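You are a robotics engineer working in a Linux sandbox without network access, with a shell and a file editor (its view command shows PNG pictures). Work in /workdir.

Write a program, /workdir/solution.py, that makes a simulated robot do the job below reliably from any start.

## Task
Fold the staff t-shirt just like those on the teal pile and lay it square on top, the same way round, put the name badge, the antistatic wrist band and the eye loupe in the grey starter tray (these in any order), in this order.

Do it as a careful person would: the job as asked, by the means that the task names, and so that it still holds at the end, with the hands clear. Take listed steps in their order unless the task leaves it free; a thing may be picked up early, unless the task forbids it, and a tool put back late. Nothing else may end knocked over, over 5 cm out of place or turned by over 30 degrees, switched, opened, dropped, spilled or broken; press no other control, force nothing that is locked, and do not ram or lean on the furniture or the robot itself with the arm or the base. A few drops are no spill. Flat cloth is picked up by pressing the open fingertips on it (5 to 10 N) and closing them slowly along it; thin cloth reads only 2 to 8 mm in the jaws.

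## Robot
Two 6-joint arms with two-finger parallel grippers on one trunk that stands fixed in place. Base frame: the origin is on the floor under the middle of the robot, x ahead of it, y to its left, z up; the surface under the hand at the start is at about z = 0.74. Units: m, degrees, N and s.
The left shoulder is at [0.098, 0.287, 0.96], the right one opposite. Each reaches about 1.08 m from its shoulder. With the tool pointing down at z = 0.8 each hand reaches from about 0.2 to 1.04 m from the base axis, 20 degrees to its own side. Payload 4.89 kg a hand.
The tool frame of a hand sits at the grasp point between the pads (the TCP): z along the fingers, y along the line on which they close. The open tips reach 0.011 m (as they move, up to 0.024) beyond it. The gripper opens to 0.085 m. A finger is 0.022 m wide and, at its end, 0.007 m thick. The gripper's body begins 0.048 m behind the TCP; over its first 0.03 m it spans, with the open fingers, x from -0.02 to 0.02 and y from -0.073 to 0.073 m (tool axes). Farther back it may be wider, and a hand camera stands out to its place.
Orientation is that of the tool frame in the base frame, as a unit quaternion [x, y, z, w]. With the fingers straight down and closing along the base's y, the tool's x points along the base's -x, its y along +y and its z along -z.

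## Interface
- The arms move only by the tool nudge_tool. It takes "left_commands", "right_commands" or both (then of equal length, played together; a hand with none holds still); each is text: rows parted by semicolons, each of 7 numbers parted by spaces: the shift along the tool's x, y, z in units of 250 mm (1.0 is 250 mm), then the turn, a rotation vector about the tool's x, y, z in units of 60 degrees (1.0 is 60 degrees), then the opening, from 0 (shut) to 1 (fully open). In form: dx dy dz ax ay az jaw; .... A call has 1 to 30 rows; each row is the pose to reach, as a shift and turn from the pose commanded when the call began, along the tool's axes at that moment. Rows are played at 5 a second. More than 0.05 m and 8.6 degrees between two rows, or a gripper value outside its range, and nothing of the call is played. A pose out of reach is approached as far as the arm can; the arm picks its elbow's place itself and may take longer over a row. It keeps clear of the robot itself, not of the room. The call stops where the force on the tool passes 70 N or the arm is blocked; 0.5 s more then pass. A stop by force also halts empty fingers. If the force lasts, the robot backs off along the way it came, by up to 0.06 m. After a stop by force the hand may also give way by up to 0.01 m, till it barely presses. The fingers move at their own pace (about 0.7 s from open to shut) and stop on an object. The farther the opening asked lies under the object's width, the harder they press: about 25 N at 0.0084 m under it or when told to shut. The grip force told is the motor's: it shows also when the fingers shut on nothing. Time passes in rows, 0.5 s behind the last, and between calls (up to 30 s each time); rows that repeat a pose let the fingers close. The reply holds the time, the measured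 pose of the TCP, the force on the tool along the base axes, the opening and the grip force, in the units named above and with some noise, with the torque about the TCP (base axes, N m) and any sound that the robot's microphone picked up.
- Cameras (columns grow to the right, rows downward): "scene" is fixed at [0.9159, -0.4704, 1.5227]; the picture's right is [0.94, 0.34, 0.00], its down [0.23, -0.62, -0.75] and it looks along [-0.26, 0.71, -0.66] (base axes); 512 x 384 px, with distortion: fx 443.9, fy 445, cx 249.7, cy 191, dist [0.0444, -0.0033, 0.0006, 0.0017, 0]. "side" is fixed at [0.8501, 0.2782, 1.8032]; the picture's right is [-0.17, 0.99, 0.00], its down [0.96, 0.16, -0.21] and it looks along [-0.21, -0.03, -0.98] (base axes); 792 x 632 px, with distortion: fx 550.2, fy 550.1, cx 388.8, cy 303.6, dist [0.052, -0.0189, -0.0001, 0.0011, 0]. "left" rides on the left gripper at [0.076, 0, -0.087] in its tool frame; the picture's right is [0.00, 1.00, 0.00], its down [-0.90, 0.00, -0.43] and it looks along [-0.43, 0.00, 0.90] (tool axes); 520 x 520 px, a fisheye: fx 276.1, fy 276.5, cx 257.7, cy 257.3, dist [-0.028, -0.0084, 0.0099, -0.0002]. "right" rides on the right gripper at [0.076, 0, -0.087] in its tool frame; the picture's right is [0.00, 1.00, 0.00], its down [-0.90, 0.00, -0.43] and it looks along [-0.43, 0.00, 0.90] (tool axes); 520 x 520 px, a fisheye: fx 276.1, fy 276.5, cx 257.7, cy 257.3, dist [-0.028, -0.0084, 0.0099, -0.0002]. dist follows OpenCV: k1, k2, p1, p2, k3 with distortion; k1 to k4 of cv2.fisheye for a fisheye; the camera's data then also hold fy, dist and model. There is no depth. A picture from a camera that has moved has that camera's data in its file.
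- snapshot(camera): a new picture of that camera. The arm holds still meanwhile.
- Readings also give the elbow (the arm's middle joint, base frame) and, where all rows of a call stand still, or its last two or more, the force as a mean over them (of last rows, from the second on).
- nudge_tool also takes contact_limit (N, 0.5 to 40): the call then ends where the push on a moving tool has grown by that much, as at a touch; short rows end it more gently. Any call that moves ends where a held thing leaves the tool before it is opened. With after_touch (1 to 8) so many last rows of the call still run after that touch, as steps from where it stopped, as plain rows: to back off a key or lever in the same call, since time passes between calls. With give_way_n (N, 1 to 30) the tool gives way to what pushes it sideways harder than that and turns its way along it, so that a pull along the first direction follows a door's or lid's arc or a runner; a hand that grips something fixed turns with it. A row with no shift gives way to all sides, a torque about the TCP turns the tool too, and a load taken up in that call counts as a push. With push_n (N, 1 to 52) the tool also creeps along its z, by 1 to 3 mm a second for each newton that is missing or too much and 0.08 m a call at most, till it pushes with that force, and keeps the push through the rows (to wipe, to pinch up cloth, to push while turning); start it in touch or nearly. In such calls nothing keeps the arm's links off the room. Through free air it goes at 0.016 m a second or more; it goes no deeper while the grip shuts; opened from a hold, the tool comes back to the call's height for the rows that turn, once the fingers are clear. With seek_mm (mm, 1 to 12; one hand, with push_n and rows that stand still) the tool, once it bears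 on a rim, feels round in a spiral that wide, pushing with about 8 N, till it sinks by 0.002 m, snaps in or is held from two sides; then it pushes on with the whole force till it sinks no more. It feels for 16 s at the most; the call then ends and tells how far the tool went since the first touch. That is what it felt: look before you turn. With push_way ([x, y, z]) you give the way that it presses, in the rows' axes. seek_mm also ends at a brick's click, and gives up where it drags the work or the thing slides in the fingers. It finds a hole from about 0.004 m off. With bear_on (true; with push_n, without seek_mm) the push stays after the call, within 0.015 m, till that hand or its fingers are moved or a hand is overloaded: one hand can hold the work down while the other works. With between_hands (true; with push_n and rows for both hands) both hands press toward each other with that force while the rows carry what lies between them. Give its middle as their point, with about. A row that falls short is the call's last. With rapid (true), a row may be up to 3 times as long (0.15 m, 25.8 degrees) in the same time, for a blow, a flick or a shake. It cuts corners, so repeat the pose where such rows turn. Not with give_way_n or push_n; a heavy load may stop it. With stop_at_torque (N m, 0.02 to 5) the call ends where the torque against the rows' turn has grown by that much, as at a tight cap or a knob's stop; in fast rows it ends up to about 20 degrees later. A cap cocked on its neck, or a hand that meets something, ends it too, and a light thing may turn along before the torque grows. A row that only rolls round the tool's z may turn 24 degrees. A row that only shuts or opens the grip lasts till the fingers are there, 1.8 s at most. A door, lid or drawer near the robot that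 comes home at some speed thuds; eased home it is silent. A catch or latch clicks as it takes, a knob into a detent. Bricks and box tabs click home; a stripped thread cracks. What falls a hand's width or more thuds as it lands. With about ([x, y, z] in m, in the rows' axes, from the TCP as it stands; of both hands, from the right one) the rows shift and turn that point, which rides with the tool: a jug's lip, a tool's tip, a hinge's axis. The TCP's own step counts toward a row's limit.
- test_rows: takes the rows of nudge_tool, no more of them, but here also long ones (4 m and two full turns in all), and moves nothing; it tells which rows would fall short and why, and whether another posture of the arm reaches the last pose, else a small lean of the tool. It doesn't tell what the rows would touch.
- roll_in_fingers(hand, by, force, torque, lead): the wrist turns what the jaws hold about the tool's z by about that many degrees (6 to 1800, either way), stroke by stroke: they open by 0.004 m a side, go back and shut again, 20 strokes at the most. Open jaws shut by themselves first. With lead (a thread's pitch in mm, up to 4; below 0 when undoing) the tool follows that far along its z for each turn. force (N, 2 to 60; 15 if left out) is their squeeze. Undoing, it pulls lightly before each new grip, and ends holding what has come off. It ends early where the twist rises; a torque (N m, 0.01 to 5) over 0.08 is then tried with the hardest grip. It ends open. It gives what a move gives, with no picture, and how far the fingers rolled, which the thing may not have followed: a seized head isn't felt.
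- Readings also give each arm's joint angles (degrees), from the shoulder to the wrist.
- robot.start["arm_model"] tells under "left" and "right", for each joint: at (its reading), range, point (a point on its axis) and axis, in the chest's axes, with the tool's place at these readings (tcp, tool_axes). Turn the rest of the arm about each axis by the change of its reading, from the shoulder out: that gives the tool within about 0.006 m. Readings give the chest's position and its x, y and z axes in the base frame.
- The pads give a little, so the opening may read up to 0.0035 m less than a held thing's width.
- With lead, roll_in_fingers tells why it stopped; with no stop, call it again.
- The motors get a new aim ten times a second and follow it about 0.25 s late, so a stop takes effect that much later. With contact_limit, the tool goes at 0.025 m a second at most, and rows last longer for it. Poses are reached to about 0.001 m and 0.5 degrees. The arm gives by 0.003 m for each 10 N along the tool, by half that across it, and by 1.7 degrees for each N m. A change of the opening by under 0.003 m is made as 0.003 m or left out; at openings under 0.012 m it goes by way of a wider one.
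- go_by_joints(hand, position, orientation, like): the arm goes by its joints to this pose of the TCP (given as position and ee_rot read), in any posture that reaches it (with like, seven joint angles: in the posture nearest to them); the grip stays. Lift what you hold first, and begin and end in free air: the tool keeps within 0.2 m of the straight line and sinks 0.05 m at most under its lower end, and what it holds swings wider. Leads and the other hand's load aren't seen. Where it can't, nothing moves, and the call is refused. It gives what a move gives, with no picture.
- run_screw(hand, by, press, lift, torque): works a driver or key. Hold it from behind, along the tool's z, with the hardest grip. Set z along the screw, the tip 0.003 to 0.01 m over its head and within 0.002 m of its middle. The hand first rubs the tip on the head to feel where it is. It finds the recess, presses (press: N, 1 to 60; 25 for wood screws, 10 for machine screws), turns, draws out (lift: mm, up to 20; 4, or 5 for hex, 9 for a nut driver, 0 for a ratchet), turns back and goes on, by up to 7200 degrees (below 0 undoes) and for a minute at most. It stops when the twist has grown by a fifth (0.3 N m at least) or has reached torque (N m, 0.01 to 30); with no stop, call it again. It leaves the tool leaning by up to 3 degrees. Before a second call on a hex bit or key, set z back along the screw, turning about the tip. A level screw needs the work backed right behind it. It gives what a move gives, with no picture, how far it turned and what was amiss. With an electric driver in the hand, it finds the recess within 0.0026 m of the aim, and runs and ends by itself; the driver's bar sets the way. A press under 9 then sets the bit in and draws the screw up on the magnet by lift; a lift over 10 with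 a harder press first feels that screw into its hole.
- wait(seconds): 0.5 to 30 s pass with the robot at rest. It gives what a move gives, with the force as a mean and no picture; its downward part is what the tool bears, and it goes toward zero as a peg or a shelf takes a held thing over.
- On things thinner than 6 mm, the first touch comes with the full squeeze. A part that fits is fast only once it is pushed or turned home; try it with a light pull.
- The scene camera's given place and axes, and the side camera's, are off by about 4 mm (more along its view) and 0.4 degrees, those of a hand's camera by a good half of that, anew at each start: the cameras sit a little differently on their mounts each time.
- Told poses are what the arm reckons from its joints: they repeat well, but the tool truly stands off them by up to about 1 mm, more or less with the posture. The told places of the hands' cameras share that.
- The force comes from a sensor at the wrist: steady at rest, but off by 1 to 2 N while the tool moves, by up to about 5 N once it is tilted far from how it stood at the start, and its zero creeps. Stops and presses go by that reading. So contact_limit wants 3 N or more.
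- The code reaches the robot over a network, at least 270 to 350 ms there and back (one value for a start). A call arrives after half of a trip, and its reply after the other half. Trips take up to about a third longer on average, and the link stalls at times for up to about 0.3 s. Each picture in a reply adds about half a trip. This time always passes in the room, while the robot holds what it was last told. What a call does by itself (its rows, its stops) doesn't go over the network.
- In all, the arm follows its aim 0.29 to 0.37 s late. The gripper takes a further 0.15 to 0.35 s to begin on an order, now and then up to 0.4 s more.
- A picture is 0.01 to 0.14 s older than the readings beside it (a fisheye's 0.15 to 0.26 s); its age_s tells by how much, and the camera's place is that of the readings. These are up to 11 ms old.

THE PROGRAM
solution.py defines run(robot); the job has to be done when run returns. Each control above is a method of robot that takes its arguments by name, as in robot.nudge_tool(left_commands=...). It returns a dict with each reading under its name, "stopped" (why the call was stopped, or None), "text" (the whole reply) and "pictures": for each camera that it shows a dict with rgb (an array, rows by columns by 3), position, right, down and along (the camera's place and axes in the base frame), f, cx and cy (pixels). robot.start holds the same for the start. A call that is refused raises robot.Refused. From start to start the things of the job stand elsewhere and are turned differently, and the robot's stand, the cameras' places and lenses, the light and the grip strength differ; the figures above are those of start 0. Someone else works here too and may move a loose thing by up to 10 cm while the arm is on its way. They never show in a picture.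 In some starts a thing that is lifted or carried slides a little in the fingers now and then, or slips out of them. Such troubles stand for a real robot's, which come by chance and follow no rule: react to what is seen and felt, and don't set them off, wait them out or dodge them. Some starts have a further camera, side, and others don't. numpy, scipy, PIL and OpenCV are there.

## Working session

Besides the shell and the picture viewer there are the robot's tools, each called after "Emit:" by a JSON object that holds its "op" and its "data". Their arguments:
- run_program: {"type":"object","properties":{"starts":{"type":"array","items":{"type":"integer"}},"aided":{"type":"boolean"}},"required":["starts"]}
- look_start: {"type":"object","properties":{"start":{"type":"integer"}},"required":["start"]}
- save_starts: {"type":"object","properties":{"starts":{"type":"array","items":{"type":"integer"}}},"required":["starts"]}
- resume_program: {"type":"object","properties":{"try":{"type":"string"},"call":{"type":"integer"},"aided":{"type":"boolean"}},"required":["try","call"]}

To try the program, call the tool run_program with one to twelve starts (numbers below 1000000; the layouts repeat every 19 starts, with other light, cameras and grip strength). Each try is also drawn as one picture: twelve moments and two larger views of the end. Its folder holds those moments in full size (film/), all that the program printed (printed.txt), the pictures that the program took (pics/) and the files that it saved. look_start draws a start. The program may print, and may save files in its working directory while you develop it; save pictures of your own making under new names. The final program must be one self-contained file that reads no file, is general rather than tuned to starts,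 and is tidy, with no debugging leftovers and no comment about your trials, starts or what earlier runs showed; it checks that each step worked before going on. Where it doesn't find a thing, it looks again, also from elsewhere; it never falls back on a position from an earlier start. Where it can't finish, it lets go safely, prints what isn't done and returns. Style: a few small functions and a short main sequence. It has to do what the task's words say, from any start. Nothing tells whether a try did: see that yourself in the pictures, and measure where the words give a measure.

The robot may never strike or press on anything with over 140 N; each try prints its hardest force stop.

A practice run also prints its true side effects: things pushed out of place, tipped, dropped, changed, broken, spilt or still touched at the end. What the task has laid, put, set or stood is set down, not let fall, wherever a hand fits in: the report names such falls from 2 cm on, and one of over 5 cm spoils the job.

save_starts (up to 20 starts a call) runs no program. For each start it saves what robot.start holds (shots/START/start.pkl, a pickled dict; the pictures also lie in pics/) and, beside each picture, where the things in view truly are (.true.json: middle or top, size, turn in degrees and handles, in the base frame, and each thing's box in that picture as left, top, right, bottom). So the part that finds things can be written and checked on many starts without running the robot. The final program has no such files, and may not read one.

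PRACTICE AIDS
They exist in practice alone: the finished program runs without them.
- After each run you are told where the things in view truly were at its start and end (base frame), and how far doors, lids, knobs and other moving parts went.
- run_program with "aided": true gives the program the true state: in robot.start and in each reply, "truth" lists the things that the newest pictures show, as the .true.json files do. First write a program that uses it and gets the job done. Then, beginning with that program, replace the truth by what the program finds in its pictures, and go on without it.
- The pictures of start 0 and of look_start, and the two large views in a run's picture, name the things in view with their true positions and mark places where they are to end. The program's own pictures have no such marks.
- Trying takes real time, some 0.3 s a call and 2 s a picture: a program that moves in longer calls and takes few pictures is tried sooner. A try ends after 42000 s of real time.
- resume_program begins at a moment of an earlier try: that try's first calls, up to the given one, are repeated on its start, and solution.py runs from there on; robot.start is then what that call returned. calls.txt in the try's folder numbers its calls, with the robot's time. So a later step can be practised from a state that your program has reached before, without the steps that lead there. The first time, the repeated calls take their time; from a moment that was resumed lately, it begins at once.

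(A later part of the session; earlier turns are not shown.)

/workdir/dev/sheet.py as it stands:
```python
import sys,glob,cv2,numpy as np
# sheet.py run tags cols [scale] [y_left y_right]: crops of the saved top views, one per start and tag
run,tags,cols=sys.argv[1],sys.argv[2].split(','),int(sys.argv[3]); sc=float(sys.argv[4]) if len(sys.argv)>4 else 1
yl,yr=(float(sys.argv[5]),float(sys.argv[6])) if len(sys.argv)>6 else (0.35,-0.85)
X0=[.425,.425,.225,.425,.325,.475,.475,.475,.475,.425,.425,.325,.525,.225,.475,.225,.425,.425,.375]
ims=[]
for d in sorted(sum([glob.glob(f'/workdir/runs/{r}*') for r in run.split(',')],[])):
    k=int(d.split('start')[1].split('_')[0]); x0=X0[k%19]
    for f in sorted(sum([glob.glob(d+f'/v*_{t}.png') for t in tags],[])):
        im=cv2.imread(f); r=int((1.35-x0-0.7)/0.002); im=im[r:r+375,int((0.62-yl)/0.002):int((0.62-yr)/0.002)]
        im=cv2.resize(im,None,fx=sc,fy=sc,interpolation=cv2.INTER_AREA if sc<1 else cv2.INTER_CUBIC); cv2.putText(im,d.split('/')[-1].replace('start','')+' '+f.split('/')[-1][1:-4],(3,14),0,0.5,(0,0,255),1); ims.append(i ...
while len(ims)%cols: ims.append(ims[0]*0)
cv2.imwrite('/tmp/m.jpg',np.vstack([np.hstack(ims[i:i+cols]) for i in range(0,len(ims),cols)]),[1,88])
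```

Emit:
{"op": "run_program", "data": {"starts": [399,401,405,411,419,426,430,433,440,441,442,454], "aided": true}}

```text
start 399: the program ran to its end; ended at 321 s after 83 calls; force stops 0; side effects: none; picture: runs/022_start399/film.png
truly, at the start (base frame, m): teal staff t-shirt middle [0.64, -0.113, 0.784], its own corners (two of the hem, then the upper outer ends) [[0.545, -0.114, 0.744], [0.652, -0.095, 0.742], [0.55, -0.235, 0.752], [0.575, -0.048, 0.741]], the middle of its top edge [0.748, -0.153, 0.744], 12% lying open; name badge middle [0.488, 0.315, 0.748], turned 110.0 degrees; grey starter tray inside top [0.738, 0.256, 0.744], turned -106.0 degrees; antistatic wrist band middle [0.578, 0.315, 0.749], turned -102.0 degrees; eye loupe middle [0.587, 0.391, 0.757], turned -166.0 degrees
truly, at the end (base frame, m): teal staff t-shirt middle [0.575, -0.664, 0.798], its own corners (two of the hem, then the upper outer ends) [[0.453, -0.786, 0.762], [0.714, -0.671, 0.781], [0.598, -0.65, 0.78], [0.564, -0.523, 0.78]], the middle of its top edge [0.763, -0.661, 0.781], 26% lying open; name badge middle [0.488, 0.315, 0.748], turned 110.0 degrees; grey starter tray inside top [0.738, 0.256, 0.744], turned -106.0 degrees; antistatic wrist band middle [0.578, 0.315, 0.749], turned -102.0 degrees; eye loupe middle [0.587, 0.391, 0.757], turned -166.0 degrees; folded teal t-shirt middle [0.62, -0.626, 0.769], turned -90.0 degrees; folded teal t-shirt middle [0.626, -0.638, 0.749], turned -90.0 degrees
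bench 0.43 0.123 [0.649, -0.635] [0.278, 0.35] 0.038 lack 0.096
slid [-0.0, -0.001] 180.3
pinch 6.9
pinch 7.3
diagonal 0.005 905
pinch 5.3
flat 0.004 89 crease [-0.153, -0.138]
pinch 5.3 5.3
strip 85 w [0.266, 0.263] l 0.66 skew 0.016 out 0.014
pinch 6.9 5.3
double 90 w [0.256, 0.286] l 0.354 skew 0.0 out 0.015
pinch 7.9 8.9
aside 92 w [0.257, 0.287] l 0.36 skew -0.001 out 0.014
slid [0.003, -0.009] 180.3
pinch 3.3 2.6
again 7.3
laid over [0.037, -0.003] [0.001, 0.017] print [-0.034, 0.04] 5
slid [-0.049, -0.022] 188.0
slid [-0.049, -0.016] 188.0

start 401: the program ran to its end; ended at 256 s after 65 calls; force stops 0; side effects: staff pile was pushed out of place; staff tee is still touched; picture: runs/022_start401/film.png
truly, at the start (base frame, m): teal staff t-shirt middle [0.467, -0.084, 0.784], its own corners (two of the hem, then the upper outer ends) [[0.373, -0.091, 0.745], [0.478, -0.066, 0.742], [0.384, -0.211, 0.752], [0.4, -0.023, 0.741]], the middle of its top edge [0.577, -0.119, 0.744], 12% lying open; name badge middle [0.297, 0.359, 0.748], turned 175.0 degrees; grey starter tray inside top [0.562, 0.31, 0.744], turned -94.0 degrees; antistatic wrist band middle [0.375, 0.289, 0.749], turned 55.0 degrees; eye loupe middle [0.421, 0.435, 0.757], turned -71.0 degrees; grey starter tray middle [0.562, 0.31, 0.755], turned -94.0 degrees
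truly, at the end (base frame, m): teal staff t-shirt middle [0.253, -0.339, 0.943], its own corners (two of the hem, then the upper outer ends) [[0.299, -0.257, 0.893], [0.234, -0.381, 1.111], [0.277, -0.352, 0.941], [0.239, -0.317, 0.918]], the middle of its top edge [0.211, -0.326, 1.096], 9% lying open; name badge middle [0.297, 0.359, 0.748], turned 175.0 degrees; grey starter tray inside top [0.562, 0.31, 0.744], turned -94.0 degrees; antistatic wrist band middle [0.375, 0.289, 0.749], turned 55.0 degrees; eye loupe middle [0.421, 0.435, 0.757], turned -71.0 degrees; folded teal t-shirt middle [0.412, -0.358, 0.769], turned -95.0 degrees; folded teal t-shirt middle [0.421, -0.37, 0.749], turned -98.0 degrees
bench 0.244 0.187 [0.449, -0.599] [0.282, 0.352] 0.038 lack 0.069
slid [0.001, 0.002] 181.0
pinch 4.0
pinch 5.3
diagonal 0.004 786
pinch 5.3
flat 0.004 89 crease [-0.137, -0.119]
pinch 4.5 4.5
strip 86 w [0.273, 0.267] l 0.661 skew 0.013 out 0.009
pinch 4.0 6.5
double 90 w [0.275, 0.299] l 0.326 skew -0.002 out 0.01
pinch 8.5 8.8
aside 91 w [0.275, 0.304] l 0.345 skew -0.003 out 0.008
slid [-0.039, -0.001] 175.0
pinch 3.2 6.7
, approached as far as the arm can: row 8 (row 8: the arm would meet the robot's body; short by 0.028 m and 4.0 degrees)
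left join
TROUBLE an arm cannot follow its path

start 405: the program ran to its end; ended at 290 s after 76 calls; force stops 0; side effects: none; picture: runs/022_start405/film.png
truly, at the start (base frame, m): teal staff t-shirt middle [0.678, -0.077, 0.784], its own corners (two of the hem, then the upper outer ends) [[0.584, -0.083, 0.745], [0.69, -0.058, 0.742], [0.594, -0.204, 0.752], [0.611, -0.015, 0.741]], the middle of its top edge [0.788, -0.113, 0.744], 12% lying open; name badge middle [0.532, 0.339, 0.748], turned 136.0 degrees; grey starter tray inside top [0.797, 0.287, 0.744], turned -78.0 degrees; antistatic wrist band middle [0.624, 0.299, 0.749], turned -102.0 degrees; eye loupe middle [0.61, 0.421, 0.757], turned -120.0 degrees
truly, at the end (base frame, m): teal staff t-shirt middle [0.66, -0.616, 0.793], its own corners (two of the hem, then the upper outer ends) [[0.802, -0.593, 0.793], [0.841, -0.692, 0.795], [0.641, -0.576, 0.784], [0.647, -0.648, 0.789]], the middle of its top edge [0.824, -0.616, 0.783], 27% lying open; name badge middle [0.532, 0.339, 0.748], turned 136.0 degrees; grey starter tray inside top [0.797, 0.287, 0.744], turned -78.0 degrees; antistatic wrist band middle [0.624, 0.299, 0.749], turned -102.0 degrees; eye loupe middle [0.61, 0.421, 0.757], turned -120.0 degrees; folded teal t-shirt middle [0.699, -0.63, 0.769], turned -86.0 degrees; folded teal t-shirt middle [0.703, -0.625, 0.749], turned -88.0 degrees; yellow screen cloth middle [0.988, -0.684, 0.761], its own corners [[0.992, -0.575, 0.742], [1.041, -0.655, 0.747], [0.913, -0.786, 0.741], [0.944, -0.651, 0.741]], 21% lying open
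bench 0.48 0.162 [0.701, -0.635] [0.282, 0.354] 0.039 lack 0.059
slid [0.001, 0.003] 181.0
pinch 4.1
pinch 4.4
diagonal 0.006 866
pinch 4.8
flat 0.005 91 crease [-0.16, -0.12]
pinch 4.4 4.4
strip 85 w [0.266, 0.274] l 0.667 skew 0.019 out 0.016
pinch 4.8 5.1
double 89 w [0.27, 0.307] l 0.347 skew -0.018 out 0.011
pinch 7.1 8.2
aside 91 w [0.281, 0.303] l 0.351 skew -0.015 out 0.008
slid [0.008, 0.001] 183.0
pinch 4.4 5.1
laid over [-0.001, -0.011] [0.036, 0.011] print [0.011, 0.055] 1
TROUBLE stopped in row 3 (right hand): the held thing left the tool; the commanded pose is now the measured one

start 411: the program ran to its end; ended at 180 s after 45 calls; force stops 0; side effects: staff tee is still touched; picture: runs/022_start411/film.png
truly, at the start (base frame, m): teal staff t-shirt middle [0.754, -0.072, 0.784], its own corners (two of the hem, then the upper outer ends) [[0.66, -0.081, 0.744], [0.765, -0.052, 0.742], [0.676, -0.201, 0.752], [0.685, -0.012, 0.741]], the middle of its top edge [0.866, -0.103, 0.744], 12% lying open; name badge middle [0.598, 0.396, 0.748], turned 164.0 degrees; grey starter tray inside top [0.87, 0.359, 0.744], turned -91.0 degrees; antistatic wrist band middle [0.682, 0.286, 0.749], turned 95.0 degrees; eye loupe middle [0.686, 0.393, 0.757], turned 89.0 degrees
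truly, at the end (base frame, m): teal staff t-shirt middle [0.691, -0.189, 0.803], its own corners (two of the hem, then the upper outer ends) [[0.706, -0.11, 0.993], [0.77, -0.077, 1.008], [0.622, -0.268, 0.78], [0.711, -0.238, 0.756]], the middle of its top edge [0.704, -0.425, 0.742], 28% lying open; name badge middle [0.598, 0.396, 0.748], turned 164.0 degrees; grey starter tray inside top [0.87, 0.359, 0.744], turned -91.0 degrees; antistatic wrist band middle [0.682, 0.286, 0.749], turned 95.0 degrees; eye loupe middle [0.686, 0.393, 0.757], turned 89.0 degrees
bench 0.526 0.225 [0.751, -0.638] [0.284, 0.356] 0.039 lack -0.006
pinch 6.5
pinch 6.0
diagonal 0.005 904
pinch 3.5
flat 0.004 90 crease [-0.154, -0.134]
pinch 6.0 3.5
strip 87 w [0.259, 0.266] l 0.664 skew 0.024 out 0.014
pinch 6.7 8.0
, approached as far as the arm can: row 13 (row 13: the arm would meet the other arm; short by 0.012 m and 0.0 degrees)
right_posi
TROUBLE an arm cannot follow its path

start 419: the program ran to its end; ended at 297 s after 80 calls; force stops 0; side effects: none; picture: runs/022_start419/film.png
truly, at the start (base frame, m): teal staff t-shirt middle [0.677, -0.188, 0.784], its own corners (two of the hem, then the upper outer ends) [[0.583, -0.177, 0.745], [0.691, -0.172, 0.742], [0.571, -0.298, 0.752], [0.622, -0.115, 0.741]], the middle of its top edge [0.778, -0.243, 0.744], 12% lying open; name badge middle [0.503, 0.354, 0.748], turned -145.0 degrees; grey starter tray inside top [0.739, 0.326, 0.744], turned -82.0 degrees; antistatic wrist band middle [0.589, 0.281, 0.749], turned 7.0 degrees; eye loupe middle [0.608, 0.432, 0.757], turned -14.0 degrees
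truly, at the end (base frame, m): teal staff t-shirt middle [0.611, -0.605, 0.793], its own corners (two of the hem, then the upper outer ends) [[0.752, -0.587, 0.799], [0.774, -0.678, 0.792], [0.599, -0.58, 0.784], [0.6, -0.636, 0.789]], the middle of its top edge [0.769, -0.6, 0.786], 27% lying open; name badge middle [0.503, 0.354, 0.748], turned -145.0 degrees; grey starter tray inside top [0.739, 0.327, 0.744], turned -82.0 degrees; antistatic wrist band middle [0.589, 0.281, 0.749], turned 7.0 degrees; eye loupe middle [0.608, 0.432, 0.757], turned -14.0 degrees; folded teal t-shirt middle [0.649, -0.618, 0.769], turned -86.0 degrees; folded teal t-shirt middle [0.654, -0.618, 0.749], turned -89.0 degrees
bench 0.432 0.205 [0.644, -0.621] [0.282, 0.354] 0.039 lack 0.03
slid [-0.001, 0.004] 179.3
pinch 4.8
pinch 4.0
diagonal 0.004 863
pinch 4.8
flat 0.004 91 crease [-0.146, -0.126]
pinch 4.8 4.0
strip 88 w [0.28, 0.268] l 0.657 skew 0.025 out 0.012
pinch 3.6 4.4
double 90 w [0.275, 0.312] l 0.341 skew -0.002 out 0.011
pinch 7.2 7.6
aside 91 w [0.282, 0.302] l 0.349 skew -0.003 out 0.009
slid [-0.003, 0.0] 181.7
pinch 2.4 4.8
again 6.8
laid over [0.001, -0.009] [0.035, 0.013] print [0.02, 0.061] 0
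slid [-0.004, -0.0] 186.7

start 426: the program ran to its end; ended at 290 s after 78 calls; force stops 0; side effects: none; picture: runs/022_start426/film.png
truly, at the start (base frame, m): teal staff t-shirt middle [0.698, -0.095, 0.784], its own corners (two of the hem, then the upper outer ends) [[0.604, -0.087, 0.744], [0.712, -0.079, 0.742], [0.596, -0.207, 0.752], [0.641, -0.024, 0.741]], the middle of its top edge [0.801, -0.147, 0.744], 12% lying open; name badge middle [0.548, 0.323, 0.748], turned -63.0 degrees; grey starter tray inside top [0.786, 0.256, 0.744], turned -101.0 degrees; antistatic wrist band middle [0.639, 0.311, 0.749], turned -63.0 degrees; eye loupe middle [0.618, 0.411, 0.757], turned -71.0 degrees; grey starter tray middle [0.786, 0.256, 0.755], turned -101.0 degrees
truly, at the end (base frame, m): teal staff t-shirt middle [0.651, -0.633, 0.794], its own corners (two of the hem, then the upper outer ends) [[0.802, -0.584, 0.804], [0.805, -0.677, 0.79], [0.663, -0.602, 0.785], [0.642, -0.675, 0.795]], the middle of its top edge [0.805, -0.637, 0.79], 26% lying open; name badge middle [0.548, 0.323, 0.748], turned -63.0 degrees; grey starter tray inside top [0.786, 0.256, 0.744], turned -101.0 degrees; antistatic wrist band middle [0.639, 0.311, 0.749], turned -63.0 degrees; eye loupe middle [0.618, 0.411, 0.757], turned -71.0 degrees; folded teal t-shirt middle [0.688, -0.635, 0.769], turned -87.0 degrees; folded teal t-shirt middle [0.693, -0.635, 0.749], turned -89.0 degrees
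bench 0.482 0.13 [0.702, -0.637] [0.278, 0.348] 0.037 lack 0.088
slid [0.0, 0.004] 180.0
pinch 8.2
pinch 5.1
diagonal 0.005 804
pinch 5.5
flat 0.004 88 crease [-0.14, -0.136]
pinch 4.3 3.9
strip 86 w [0.266, 0.272] l 0.662 skew 0.013 out 0.009
pinch 8.2 6.6
double 93 w [0.264, 0.292] l 0.342 skew 0.002 out 0.01
pinch 6.6 6.6
aside 91 w [0.268, 0.289] l 0.346 skew 0.001 out 0.01
slid [0.012, 0.003] 181.3
pinch 8.2 7.0
laid over [0.009, -0.007] [0.014, 0.007] print [-0.003, 0.059] 1
slid [-0.022, -0.003] 187.0

start 430: the program ran to its end; ended at 115 s after 35 calls; force stops 0; side effects: staff tee on the floor; picture: runs/022_start430/film.png
truly, at the start (base frame, m): teal staff t-shirt middle [0.755, -0.072, 0.784], its own corners (two of the hem, then the upper outer ends) [[0.66, -0.081, 0.744], [0.765, -0.052, 0.742], [0.676, -0.201, 0.752], [0.685, -0.012, 0.741]], the middle of its top edge [0.866, -0.103, 0.744], 12% lying open; name badge middle [0.598, 0.396, 0.748], turned 164.0 degrees; grey starter tray inside top [0.87, 0.359, 0.744], turned -91.0 degrees; antistatic wrist band middle [0.682, 0.286, 0.749], turned 95.0 degrees; eye loupe middle [0.686, 0.393, 0.757], turned 89.0 degrees
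truly, at the end (base frame, m): teal staff t-shirt middle [0.514, 0.206, 0.046], its own corners (two of the hem, then the upper outer ends) [[0.551, 0.362, 0.007], [0.586, 0.204, 0.013], [0.565, 0.101, 0.001], [0.46, 0.191, 0.018]], the middle of its top edge [0.467, 0.138, 0.004], 14% lying open; name badge middle [0.598, 0.396, 0.748], turned 164.0 degrees; grey starter tray inside top [0.87, 0.359, 0.744], turned -91.0 degrees; antistatic wrist band middle [0.682, 0.286, 0.749], turned 95.0 degrees; eye loupe middle [0.686, 0.393, 0.757], turned 89.0 degrees
bench 0.526 0.225 [0.753, -0.634] [0.28, 0.352] 0.039 lack -0.004
pinch 8.0
TROUBLE stopped in row 16 (right hand): the held thing left the tool; the commanded pose is now the measured one
pinch 7.1
pinch 3.2
diagonal 0.016 0
TROUBLE the shirt is not to be seen

start 433: the program ran to its end; ended at 278 s after 77 calls; force stops 0; side effects: none; picture: runs/022_start433/film.png
truly, at the start (base frame, m): teal staff t-shirt middle [0.466, -0.092, 0.784], its own corners (two of the hem, then the upper outer ends) [[0.372, -0.086, 0.744], [0.48, -0.075, 0.742], [0.367, -0.208, 0.752], [0.407, -0.023, 0.741]], the middle of its top edge [0.571, -0.141, 0.744], 12% lying open; name badge middle [0.306, 0.328, 0.748], turned -43.0 degrees; grey starter tray inside top [0.552, 0.24, 0.744], turned -93.0 degrees; antistatic wrist band middle [0.401, 0.277, 0.749], turned -93.0 degrees; eye loupe middle [0.406, 0.361, 0.757], turned -103.0 degrees; grey starter tray middle [0.552, 0.24, 0.755], turned -93.0 degrees
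truly, at the end (base frame, m): teal staff t-shirt middle [0.401, -0.556, 0.785], its own corners (two of the hem, then the upper outer ends) [[0.455, -0.385, 0.752], [0.486, -0.449, 0.742], [0.353, -0.704, 0.803], [0.436, -0.584, 0.79]], the middle of its top edge [0.582, -0.663, 0.781], 32% lying open; name badge middle [0.306, 0.328, 0.748], turned -43.0 degrees; grey starter tray inside top [0.552, 0.24, 0.744], turned -93.0 degrees; antistatic wrist band middle [0.401, 0.277, 0.749], turned -93.0 degrees; eye loupe middle [0.406, 0.361, 0.757], turned -103.0 degrees; folded teal t-shirt middle [0.429, -0.612, 0.769], turned -97.0 degrees; folded teal t-shirt middle [0.434, -0.619, 0.749], turned -99.0 degrees; grey starter tray middle [0.552, 0.24, 0.755], turned -93.0 degrees
bench 0.246 0.121 [0.451, -0.603] [0.282, 0.356] 0.036 lack 0.132
slid [-0.0, 0.006] 180.3
pinch 4.3
pinch 3.6
diagonal 0.005 922
pinch 4.8
flat 0.005 90 crease [-0.156, -0.125]
pinch 2.9 4.3
strip 85 w [0.258, 0.274] l 0.663 skew 0.019 out 0.01
pinch 3.1 3.1
double 89 w [0.255, 0.3] l 0.367 skew 0.004 out 0.011
pinch 6.5 4.8
aside 92 w [0.262, 0.299] l 0.373 skew -0.008 out 0.011
slid [-0.005, 0.002] 182.0
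pinch 4.3 4.8
laid over [-0.003, 0.006] [0.119, 0.038] print [-0.006, 0.023] -3
slid [-0.022, -0.004] 172.7

start 440: the program ran to its end; ended at 307 s after 79 calls; force stops 0; side effects: none; picture: runs/022_start440/film.png
truly, at the start (base frame, m): teal staff t-shirt middle [0.625, -0.138, 0.784], its own corners (two of the hem, then the upper outer ends) [[0.531, -0.125, 0.744], [0.64, -0.122, 0.742], [0.518, -0.246, 0.752], [0.572, -0.064, 0.741]], the middle of its top edge [0.726, -0.195, 0.744], 12% lying open; name badge middle [0.496, 0.344, 0.748], turned 163.0 degrees; grey starter tray inside top [0.727, 0.387, 0.744], turned -95.0 degrees; antistatic wrist band middle [0.585, 0.312, 0.749], turned -86.0 degrees; eye loupe middle [0.575, 0.43, 0.757], turned -67.0 degrees
truly, at the end (base frame, m): teal staff t-shirt middle [0.585, -0.579, 0.795], its own corners (two of the hem, then the upper outer ends) [[0.718, -0.591, 0.785], [0.797, -0.737, 0.808], [0.581, -0.56, 0.797], [0.543, -0.592, 0.811]], the middle of its top edge [0.641, -0.474, 0.787], 28% lying open; name badge middle [0.496, 0.344, 0.748], turned 163.0 degrees; grey starter tray inside top [0.727, 0.387, 0.744], turned -95.0 degrees; antistatic wrist band middle [0.585, 0.312, 0.749], turned -86.0 degrees; eye loupe middle [0.575, 0.43, 0.757], turned -67.0 degrees; folded teal t-shirt middle [0.664, -0.635, 0.769], turned -82.0 degrees; folded teal t-shirt middle [0.669, -0.631, 0.749], turned -84.0 degrees
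bench 0.428 0.225 [0.65, -0.635] [0.284, 0.356] 0.037 lack -0.003
pinch 6.0
pinch 7.6
diagonal 0.004 866
pinch 5.2
flat 0.004 90 crease [-0.138, -0.113]
pinch 4.1 4.3
strip 86 w [0.267, 0.283] l 0.654 skew 0.031 out 0.016
pinch 0.0 4.8
again 6.4
double 87 w [0.296, 0.327] l 0.327 skew -0.012 out 0.006
pinch 6.0 8.4
aside 92 w [0.304, 0.322] l 0.34 skew -0.019 out 0.008
slid [-0.008, 0.003] 183.0
pinch 2.8 6.4
again 7.6
laid over [0.009, -0.009] [0.061, 0.054] print
TROUBLE the pile is not to be seen

start 441: the program ran to its end; ended at 122 s after 34 calls; force stops 0; side effects: none; picture: runs/022_start441/film.png
truly, at the start (base frame, m): teal staff t-shirt middle [0.553, -0.156, 0.784], its own corners (two of the hem, then the upper outer ends) [[0.458, -0.149, 0.744], [0.566, -0.139, 0.742], [0.452, -0.27, 0.752], [0.495, -0.086, 0.741]], the middle of its top edge [0.657, -0.207, 0.744], 12% lying open; name badge middle [0.384, 0.349, 0.748], turned 157.0 degrees; grey starter tray inside top [0.649, 0.383, 0.744], turned -98.0 degrees; antistatic wrist band middle [0.465, 0.276, 0.749], turned -81.0 degrees; eye loupe middle [0.453, 0.423, 0.757], turned -40.0 degrees; grey starter tray middle [0.649, 0.383, 0.755], turned -98.0 degrees
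truly, at the end (base frame, m): teal staff t-shirt middle [0.555, -0.11, 0.745], its own corners (two of the hem, then the upper outer ends) [[0.521, 0.222, 0.747], [0.757, 0.228, 0.745], [0.862, -0.306, 0.741], [0.539, -0.234, 0.745]], the middle of its top edge [0.506, -0.415, 0.742], 75% lying open; name badge middle [0.384, 0.349, 0.748], turned 157.0 degrees; grey starter tray inside top [0.649, 0.383, 0.744], turned -98.0 degrees; antistatic wrist band middle [0.465, 0.276, 0.749], turned -81.0 degrees; eye loupe middle [0.453, 0.423, 0.757], turned -40.0 degrees; grey starter tray middle [0.649, 0.383, 0.755], turned -98.0 degrees
bench 0.33 0.225 [0.551, -0.633] [0.28, 0.354] 0.039 lack -0.003
pinch 5.3
pinch 6.7
diagonal 0.005 779
pinch 4.8
flat 0.005 88 crease [-0.157, -0.136]
TROUBLE the shirt does not lie flat on its face

start 442: the program ran to its end; ended at 291 s after 75 calls; force stops 0; side effects: none; picture: runs/022_start442/film.png
truly, at the start (base frame, m): teal staff t-shirt middle [0.759, -0.101, 0.784], its own corners (two of the hem, then the upper outer ends) [[0.665, -0.112, 0.744], [0.769, -0.081, 0.742], [0.683, -0.232, 0.752], [0.688, -0.043, 0.741]], the middle of its top edge [0.871, -0.13, 0.744], 12% lying open; name badge middle [0.566, 0.398, 0.748], turned 125.0 degrees; grey starter tray inside top [0.788, 0.408, 0.744], turned -99.0 degrees; antistatic wrist band middle [0.612, 0.289, 0.749], turned 149.0 degrees; eye loupe middle [0.638, 0.405, 0.757], turned -84.0 degrees
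truly, at the end (base frame, m): teal staff t-shirt middle [0.614, -0.668, 0.781], its own corners (two of the hem, then the upper outer ends) [[0.812, -0.595, 0.807], [0.817, -0.678, 0.804], [0.6, -0.622, 0.801], [0.448, -0.691, 0.604]], the middle of its top edge [0.674, -0.789, 0.777], 30% lying open; name badge middle [0.566, 0.398, 0.748], turned 125.0 degrees; grey starter tray inside top [0.788, 0.408, 0.744], turned -99.0 degrees; antistatic wrist band middle [0.612, 0.289, 0.749], turned 149.0 degrees; eye loupe middle [0.638, 0.405, 0.757], turned -84.0 degrees; folded teal t-shirt middle [0.704, -0.631, 0.769], turned -87.0 degrees; folded teal t-shirt middle [0.709, -0.634, 0.749], turned -89.0 degrees
bench 0.482 0.225 [0.701, -0.634] [0.28, 0.35] 0.039 lack -0.004
pinch 6.8
pinch 4.8
diagonal 0.004 874
pinch 4.4
flat 0.004 87 crease [-0.14, -0.14]
pinch 3.6 4.4
strip 86 w [0.264, 0.271] l 0.666 skew 0.003 out 0.009
pinch 6.4 7.2
double 82 w [0.263, 0.312] l 0.329 skew -0.014 out 0.013
pinch 7.2 6.4
aside 90 w [0.27, 0.301] l 0.337 skew -0.008 out 0.01
slid [-0.004, 0.007] 182.0
pinch 6.8 8.4
laid over [0.026, -0.007] [0.002, 0.039] print
TROUBLE the pile is not to be seen

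start 454: the program ran to its end; ended at 283 s after 78 calls; force stops 0; side effects: none; picture: runs/022_start454/film.png
truly, at the start (base frame, m): teal staff t-shirt middle [0.682, -0.116, 0.784], its own corners (two of the hem, then the upper outer ends) [[0.588, -0.106, 0.744], [0.696, -0.1, 0.742], [0.578, -0.227, 0.752], [0.627, -0.044, 0.741]], the middle of its top edge [0.785, -0.17, 0.744], 12% lying open; name badge middle [0.497, 0.373, 0.748], turned -125.0 degrees; grey starter tray inside top [0.728, 0.304, 0.744], turned -70.0 degrees; antistatic wrist band middle [0.576, 0.325, 0.749], turned -95.0 degrees; eye loupe middle [0.556, 0.474, 0.757], turned 119.0 degrees; grey starter tray middle [0.728, 0.304, 0.755], turned -70.0 degrees
truly, at the end (base frame, m): teal staff t-shirt middle [0.592, -0.578, 0.795], its own corners (two of the hem, then the upper outer ends) [[0.713, -0.541, 0.784], [0.786, -0.627, 0.791], [0.567, -0.536, 0.784], [0.531, -0.598, 0.806]], the middle of its top edge [0.764, -0.579, 0.795], 26% lying open; name badge middle [0.497, 0.373, 0.748], turned -125.0 degrees; grey starter tray inside top [0.728, 0.304, 0.744], turned -70.0 degrees; antistatic wrist band middle [0.576, 0.325, 0.749], turned -95.0 degrees; eye loupe middle [0.556, 0.474, 0.757], turned 119.0 degrees; folded teal t-shirt middle [0.651, -0.566, 0.769], turned -85.0 degrees; folded teal t-shirt middle [0.656, -0.563, 0.749], turned -87.0 degrees
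bench 0.432 0.166 [0.652, -0.569] [0.281, 0.353] 0.039 lack 0.121
slid [0.001, 0.0] 182.6
pinch 6.4
pinch 4.4
diagonal 0.004 903
pinch 7.1
flat 0.005 89 crease [-0.147, -0.115]
pinch 6.4 4.8
strip 83 w [0.252, 0.281] l 0.661 skew 0.017 out 0.01
pinch 8.5 6.9
double 90 w [0.246, 0.302] l 0.344 skew 0.0 out 0.018
pinch 9.2 8.0
aside 90 w [0.254, 0.299] l 0.349 skew -0.009 out 0.016
slid [0.004, -0.001] 183.9
pinch 3.9 6.9
laid over [0.033, -0.009] [0.0, 0.039] print [-0.019, 0.08] 4
slid [-0.024, -0.017] 194.6
```

```bash
cd /workdir && python3 dev/sheet.py 022 strip,double,aside 6 0.5 0.3 -0.55 && cp /tmp/m.jpg /tmp/m1.jpg && python3 dev/sheet.py 022 laid 4 1 -0.1 -0.75 && cp /tmp/m.jpg /tmp/m2.jpg
```

```text
(no output)
```

View /tmp/m1.jpg

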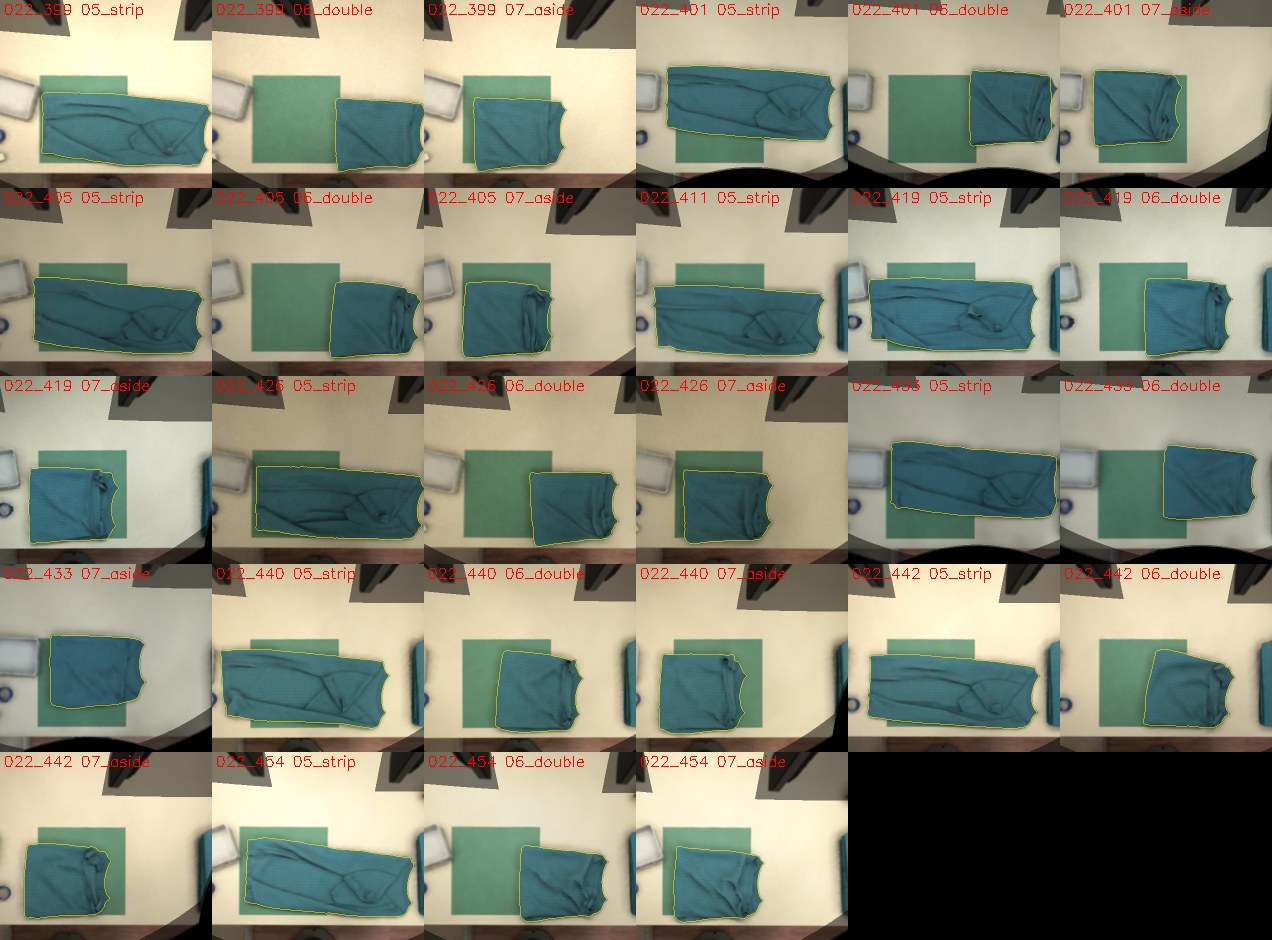

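View /tmp/m2.jpg

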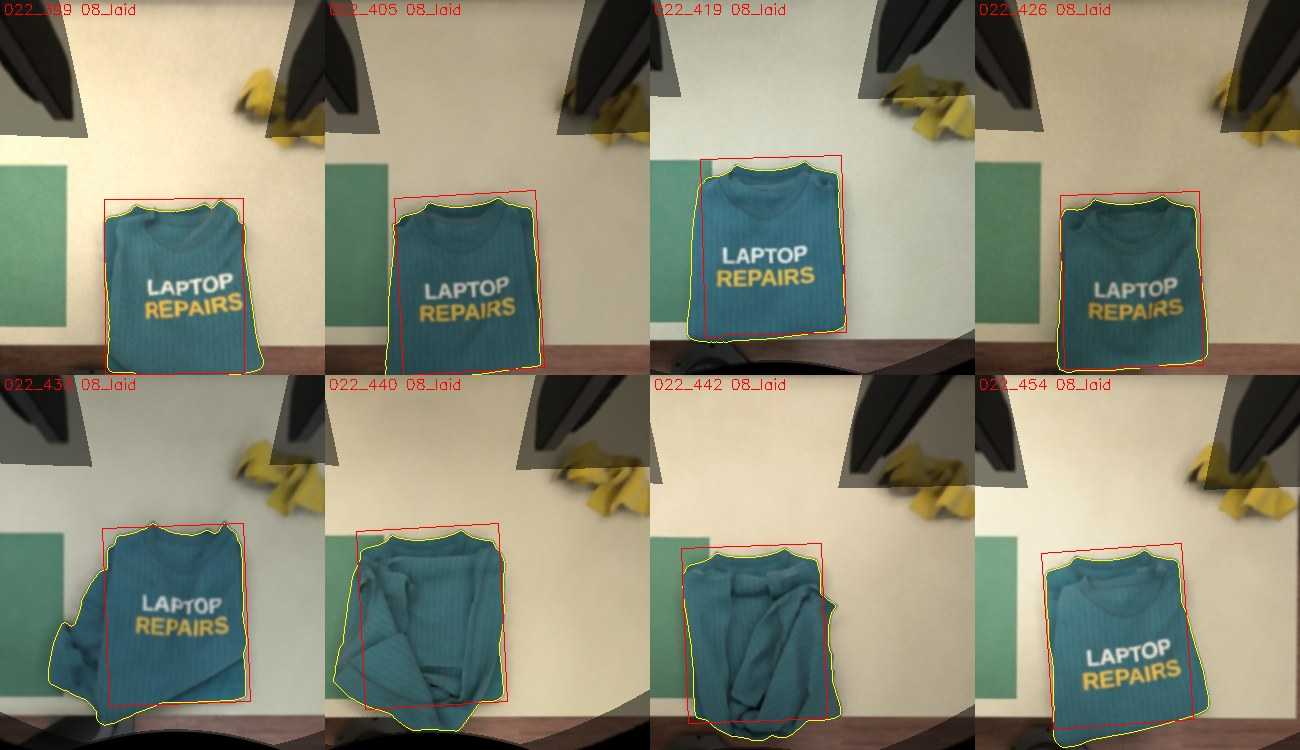

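```bash
cd /workdir && python3 - <<'E'
import cv2,glob,numpy as np
ims=[]
for s in (399,405,419,426,454,433,440,442):
    f=sorted(glob.glob(f'runs/022_start{s}/v*_aside.png'))[-1]
    im=cv2.imread(f); m=(im[...,0]<5)&(im[...,1]>250)&(im[...,2]>250); r,c=np.nonzero(m); r0,c0=int(r.mean()),int(c.mean())
    im=im[r0-100:r0+100,c0-105:c0+105].astype(np.float32); g=np.median(im[80:120,80:120,1])
    im=cv2.resize(np.clip(im*130/g,0,255).astype(np.uint8),None,fx=2,fy=2,interpolation=cv2.INTER_CUBIC); cv2.putText(im,str(s),(3,14),0,0.5,(0,0,255),1); ims.append(im)
cv2.imwrite('/tmp/m1.jpg',np.vstack([np.hstack(ims[:4]),np.hstack(ims[4:])]))
ims=[]
for s in (399,405,419,426,454):
    f=sorted(glob.glob(f'runs/022_start{s}/pics/*_scene.png'))[-1]
    a=cv2.imread(f)[:,152:]
    n=int(f.split('/')[-1][:3]); R=[g for g in sorted(glob.glob(f'runs/022_start{s}/pics/*_right.png')) if int(g.split('/')[-1][:3])>n]
    b=cv2.resize(cv2.imread(R[1])[:360,:360],(360,360))
    ims.append(np.vstack([a,b]))
cv2.imwrite('/tmp/m2.jpg',np.hstack(ims))
E
grep -v own runs/022_start430/trace.txt | cut -c1-200 | tail -24; grep "own" runs/022_start430/trace.txt | tail -24 | cut -c1-170
```

```text
   t=17.3/24 l[0.45, 0.301, 1.104] f[-0.5, -0.3, 0.4] w85.3 r[0.74, -0.625, 0.874] f[0.2, 0.2, -0.3] w0.0  
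   t=22.3/29 l[0.45, 0.3, 1.104] f[-0.3, 0.1, 0.3] w85.3 r[0.741, -0.625, 0.803] f[1.0, -0.5, -0.3] w0.0 {'contact_limit': 4} stopped in row 21 (right hand): the force on the tool changed by as much a
   t=25.3/33 l[0.45, 0.301, 1.104] f[-0.5, 0.0, 0.3] w85.3 r[0.762, -0.626, 1.124] f[0.2, -0.4, 0.1] w85.3  
# pile 0.003
   t=30.0/39 l[0.45, 0.3, 1.104] f[-0.1, -0.5, 0.3] w85.3 r[0.729, -0.151, 1.284] f[1.4, -0.1, -0.7] w85.3  
   t=34.6/56 l[0.45, 0.3, 1.104] f[-0.6, 0.3, 1.0] w85.3 r[0.695, -0.2, 0.774] f[0.0, -0.9, 0.5] w42.8  
   t=42.5/362 l[0.45, 0.3, 1.104] f[-0.6, 0.2, 0.9] w85.3 r[0.696, -0.2, 0.768] f[0.8, -0.8, 6.9] w8.0 {'push_n': 7, 'push_way': [-0.0017, -0.0011, 1.0]} 
   t=46.7/531 l[0.45, 0.3, 1.104] f[-1.1, -0.4, 0.3] w85.3 r[0.626, -0.05, 1.36] f[1.8, 0.5, 0.1] w0.0  stopped in row 16 (right hand): the held thing left the tool; the commanded pose is now the meas
   t=50.1/576 l[0.45, 0.3, 1.204] f[-0.4, 0.0, 0.5] w34.0 r[0.595, -0.074, 1.445] f[1.7, 1.2, -0.3] w34.0  
   t=53.1/579 l[0.45, 0.3, 1.104] f[-0.1, 0.8, 0.9] w34.0 r[0.727, -0.151, 1.284] f[0.3, -0.1, 0.4] w85.3  
   t=57.7/616 l[0.45, 0.3, 1.104] f[-0.6, 0.0, 1.0] w34.0 r[0.554, -0.152, 0.774] f[0.6, -0.3, -0.2] w42.4  
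   t=65.7/977 l[0.45, 0.3, 1.104] f[-0.3, -0.1, 1.3] w34.0 r[0.555, -0.152, 0.77] f[-1.1, -0.5, 7.5] w7.1 {'push_n': 7, 'push_way': [-0.0048, 0.0064, 1.0]} 
   t=71.3/1197 l[0.45, 0.3, 1.104] f[-0.6, 0.4, 0.6] w34.0 r[0.639, 0.019, 1.535] f[4.0, 1.1, -1.8] w6.1  
   t=75.0/1327 l[0.639, 0.079, 1.044] f[-1.0, 0.1, 0.6] w84.8 r[0.654, -0.421, 1.144] f[1.8, -0.6, -0.5] w5.7  
   t=79.5/1490 l[0.664, -0.086, 0.77] f[0.1, 0.2, -0.1] w42.8 r[0.654, -0.421, 1.144] f[1.8, -0.5, -1.4] w5.7  
   t=83.7/1646 l[0.666, -0.087, 0.766] f[0.5, -0.2, 7.1] w3.2 r[0.654, -0.421, 1.144] f[1.8, -0.7, -1.4] w5.7 {'push_n': 7, 'push_way': [0.0012, 0.0016, 1.0]} 
   t=88.0/1801 l[0.886, 0.204, 1.242] f[1.0, 1.6, -0.3] w3.2 r[0.883, -0.367, 1.246] f[3.8, 0.2, 0.0] w5.3  
   t=96.0/2050 l[0.886, 0.203, 1.242] f[1.0, -0.6, -0.1] w3.2 r[0.882, -0.54, 1.248] f[4.0, 2.1, -0.8] w5.7 {'contact_limit': 3.5} 
   t=100.1/2183 l[0.509, 0.202, 0.815] f[-1.2, -1.8, 0.4] w3.2 r[0.51, -0.529, 0.833] f[0.8, 1.2, 0.0] w5.3  
   t=102.8/2261 l[0.509, 0.203, 0.815] f[-0.3, -0.2, -0.7] w3.2 r[0.511, -0.53, 0.933] f[0.2, -0.3, -1.3] w34.4  
   t=106.2/2346 l[0.509, 0.203, 0.815] f[0.2, 0.2, -1.6] w3.2 r[0.727, -0.249, 1.183] f[1.3, -0.7, 0.0] w85.3  
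   t=108.1/2397 l[0.509, 0.203, 0.779] f[-0.3, 0.7, -0.3] w3.2 r[0.727, -0.249, 1.183] f[0.7, -0.1, -0.6] w85.3  
   t=111.0/2490 l[0.509, 0.203, 0.88] f[-1.1, 0.7, -0.2] w34.4 r[0.727, -0.249, 1.183] f[1.4, -0.1, -0.9] w85.3  
   t=114.8/2523 l[0.452, 0.3, 1.104] f[-0.4, 0.6, 0.0] w34.4 r[0.728, -0.152, 1.283] f[1.1, -0.9, -0.8] w85.3  
        own [[0.66, -0.081, 0.744], [0.765, -0.052, 0.742], [0.676, -0.201, 0.752], [0.685, -0.012, 0.741]] neck [0.866, -0.103, 0.744] open 0.12 top 0.884
        own [[0.66, -0.081, 0.744], [0.765, -0.052, 0.742], [0.676, -0.201, 0.752], [0.685, -0.012, 0.741]] neck [0.866, -0.103, 0.744] open 0.12 top 0.884
        own [[0.66, -0.081, 0.744], [0.765, -0.052, 0.742], [0.676, -0.201, 0.752], [0.685, -0.012, 0.741]] neck [0.866, -0.103, 0.744] open 0.12 top 0.884
        own [[0.66, -0.081, 0.744], [0.765, -0.052, 0.742], [0.676, -0.201, 0.752], [0.685, -0.012, 0.741]] neck [0.866, -0.103, 0.744] open 0.12 top 0.884
        own [[0.66, -0.081, 0.744], [0.765, -0.052, 0.742], [0.676, -0.201, 0.752], [0.685, -0.012, 0.741]] neck [0.866, -0.103, 0.744] open 0.12 top 0.884
        own [[0.66, -0.081, 0.744], [0.765, -0.052, 0.742], [0.676, -0.202, 0.75], [0.685, -0.012, 0.741]] neck [0.866, -0.103, 0.744] open 0.12 top 0.884
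        own [[0.66, -0.081, 0.744], [0.765, -0.052, 0.742], [0.692, -0.206, 0.75], [0.685, -0.012, 0.741]] neck [0.866, -0.103, 0.744] open 0.12 top 0.884
        own [[0.631, -0.057, 0.743], [0.736, -0.092, 0.741], [0.518, -0.151, 0.69], [0.684, -0.007, 0.741]] neck [0.646, -0.11, 0.764] open 0.16 top 0.844
        own [[0.631, -0.057, 0.743], [0.737, -0.092, 0.741], [0.519, -0.151, 0.689], [0.684, -0.007, 0.741]] neck [0.646, -0.11, 0.764] open 0.16 top 0.844
        own [[0.631, -0.057, 0.743], [0.737, -0.092, 0.741], [0.519, -0.151, 0.689], [0.684, -0.007, 0.741]] neck [0.646, -0.11, 0.764] open 0.16 top 0.844
        own [[0.631, -0.057, 0.743], [0.737, -0.092, 0.741], [0.523, -0.143, 0.673], [0.684, -0.007, 0.741]] neck [0.646, -0.11, 0.764] open 0.17 top 0.843
        own [[0.631, -0.057, 0.743], [0.737, -0.092, 0.741], [0.516, -0.165, 0.69], [0.684, -0.007, 0.741]] neck [0.646, -0.111, 0.764] open 0.17 top 0.842
        own [[0.696, 0.075, 0.891], [0.608, 0.065, 1.058], [0.625, 0.014, 1.442], [0.732, -0.002, 1.011]] neck [0.654, 0.037, 1.324] open 0.07 top 1.553
        own [[0.677, -0.083, 0.742], [0.595, -0.242, 0.746], [0.606, -0.414, 1.038], [0.716, -0.296, 0.741]] neck [0.644, -0.405, 0.904] open 0.16 top 1.144
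        own [[0.677, -0.083, 0.742], [0.595, -0.242, 0.747], [0.606, -0.416, 1.038], [0.716, -0.296, 0.741]] neck [0.646, -0.402, 0.905] open 0.15 top 1.144
        own [[0.666, -0.087, 0.741], [0.595, -0.242, 0.746], [0.606, -0.416, 1.038], [0.716, -0.296, 0.741]] neck [0.646, -0.401, 0.905] open 0.15 top 1.144
        own [[0.904, 0.199, 1.224], [0.859, 0.027, 0.915], [0.851, -0.384, 1.143], [0.955, -0.088, 0.774]] neck [0.871, -0.335, 1.01] open 0.18 top 1.251
        own [[0.904, 0.198, 1.224], [0.89, -0.105, 0.956], [0.85, -0.556, 1.145], [0.923, -0.148, 0.849]] neck [0.893, -0.469, 1.017] open 0.13 top 1.253
        own [[0.509, 0.202, 0.79], [0.74, -0.1, 0.752], [0.464, -0.548, 0.721], [0.871, -0.138, 0.741]] neck [0.697, -0.464, 0.742] open 0.47 top 0.83
        own [[0.509, 0.202, 0.789], [0.423, 0.078, 0.4], [0.533, -0.03, 0.057], [0.526, 0.132, 0.244]] neck [0.478, 0.103, 0.109] open 0.09 top 0.805
        own [[0.509, 0.202, 0.789], [0.566, 0.141, 0.373], [0.561, 0.074, 0.032], [0.461, 0.172, 0.241]] neck [0.442, 0.123, 0.109] open 0.07 top 0.805
        own [[0.509, 0.202, 0.753], [0.569, 0.157, 0.335], [0.566, 0.103, 0.001], [0.464, 0.187, 0.204]] neck [0.449, 0.139, 0.071] open 0.07 top 0.769
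        own [[0.551, 0.362, 0.007], [0.586, 0.204, 0.013], [0.565, 0.101, 0.001], [0.46, 0.191, 0.018]] neck [0.467, 0.138, 0.004] open 0.14 top 0.138
        own [[0.551, 0.362, 0.007], [0.586, 0.204, 0.013], [0.565, 0.101, 0.001], [0.46, 0.191, 0.018]] neck [0.467, 0.138, 0.004] open 0.14 top 0.138
```

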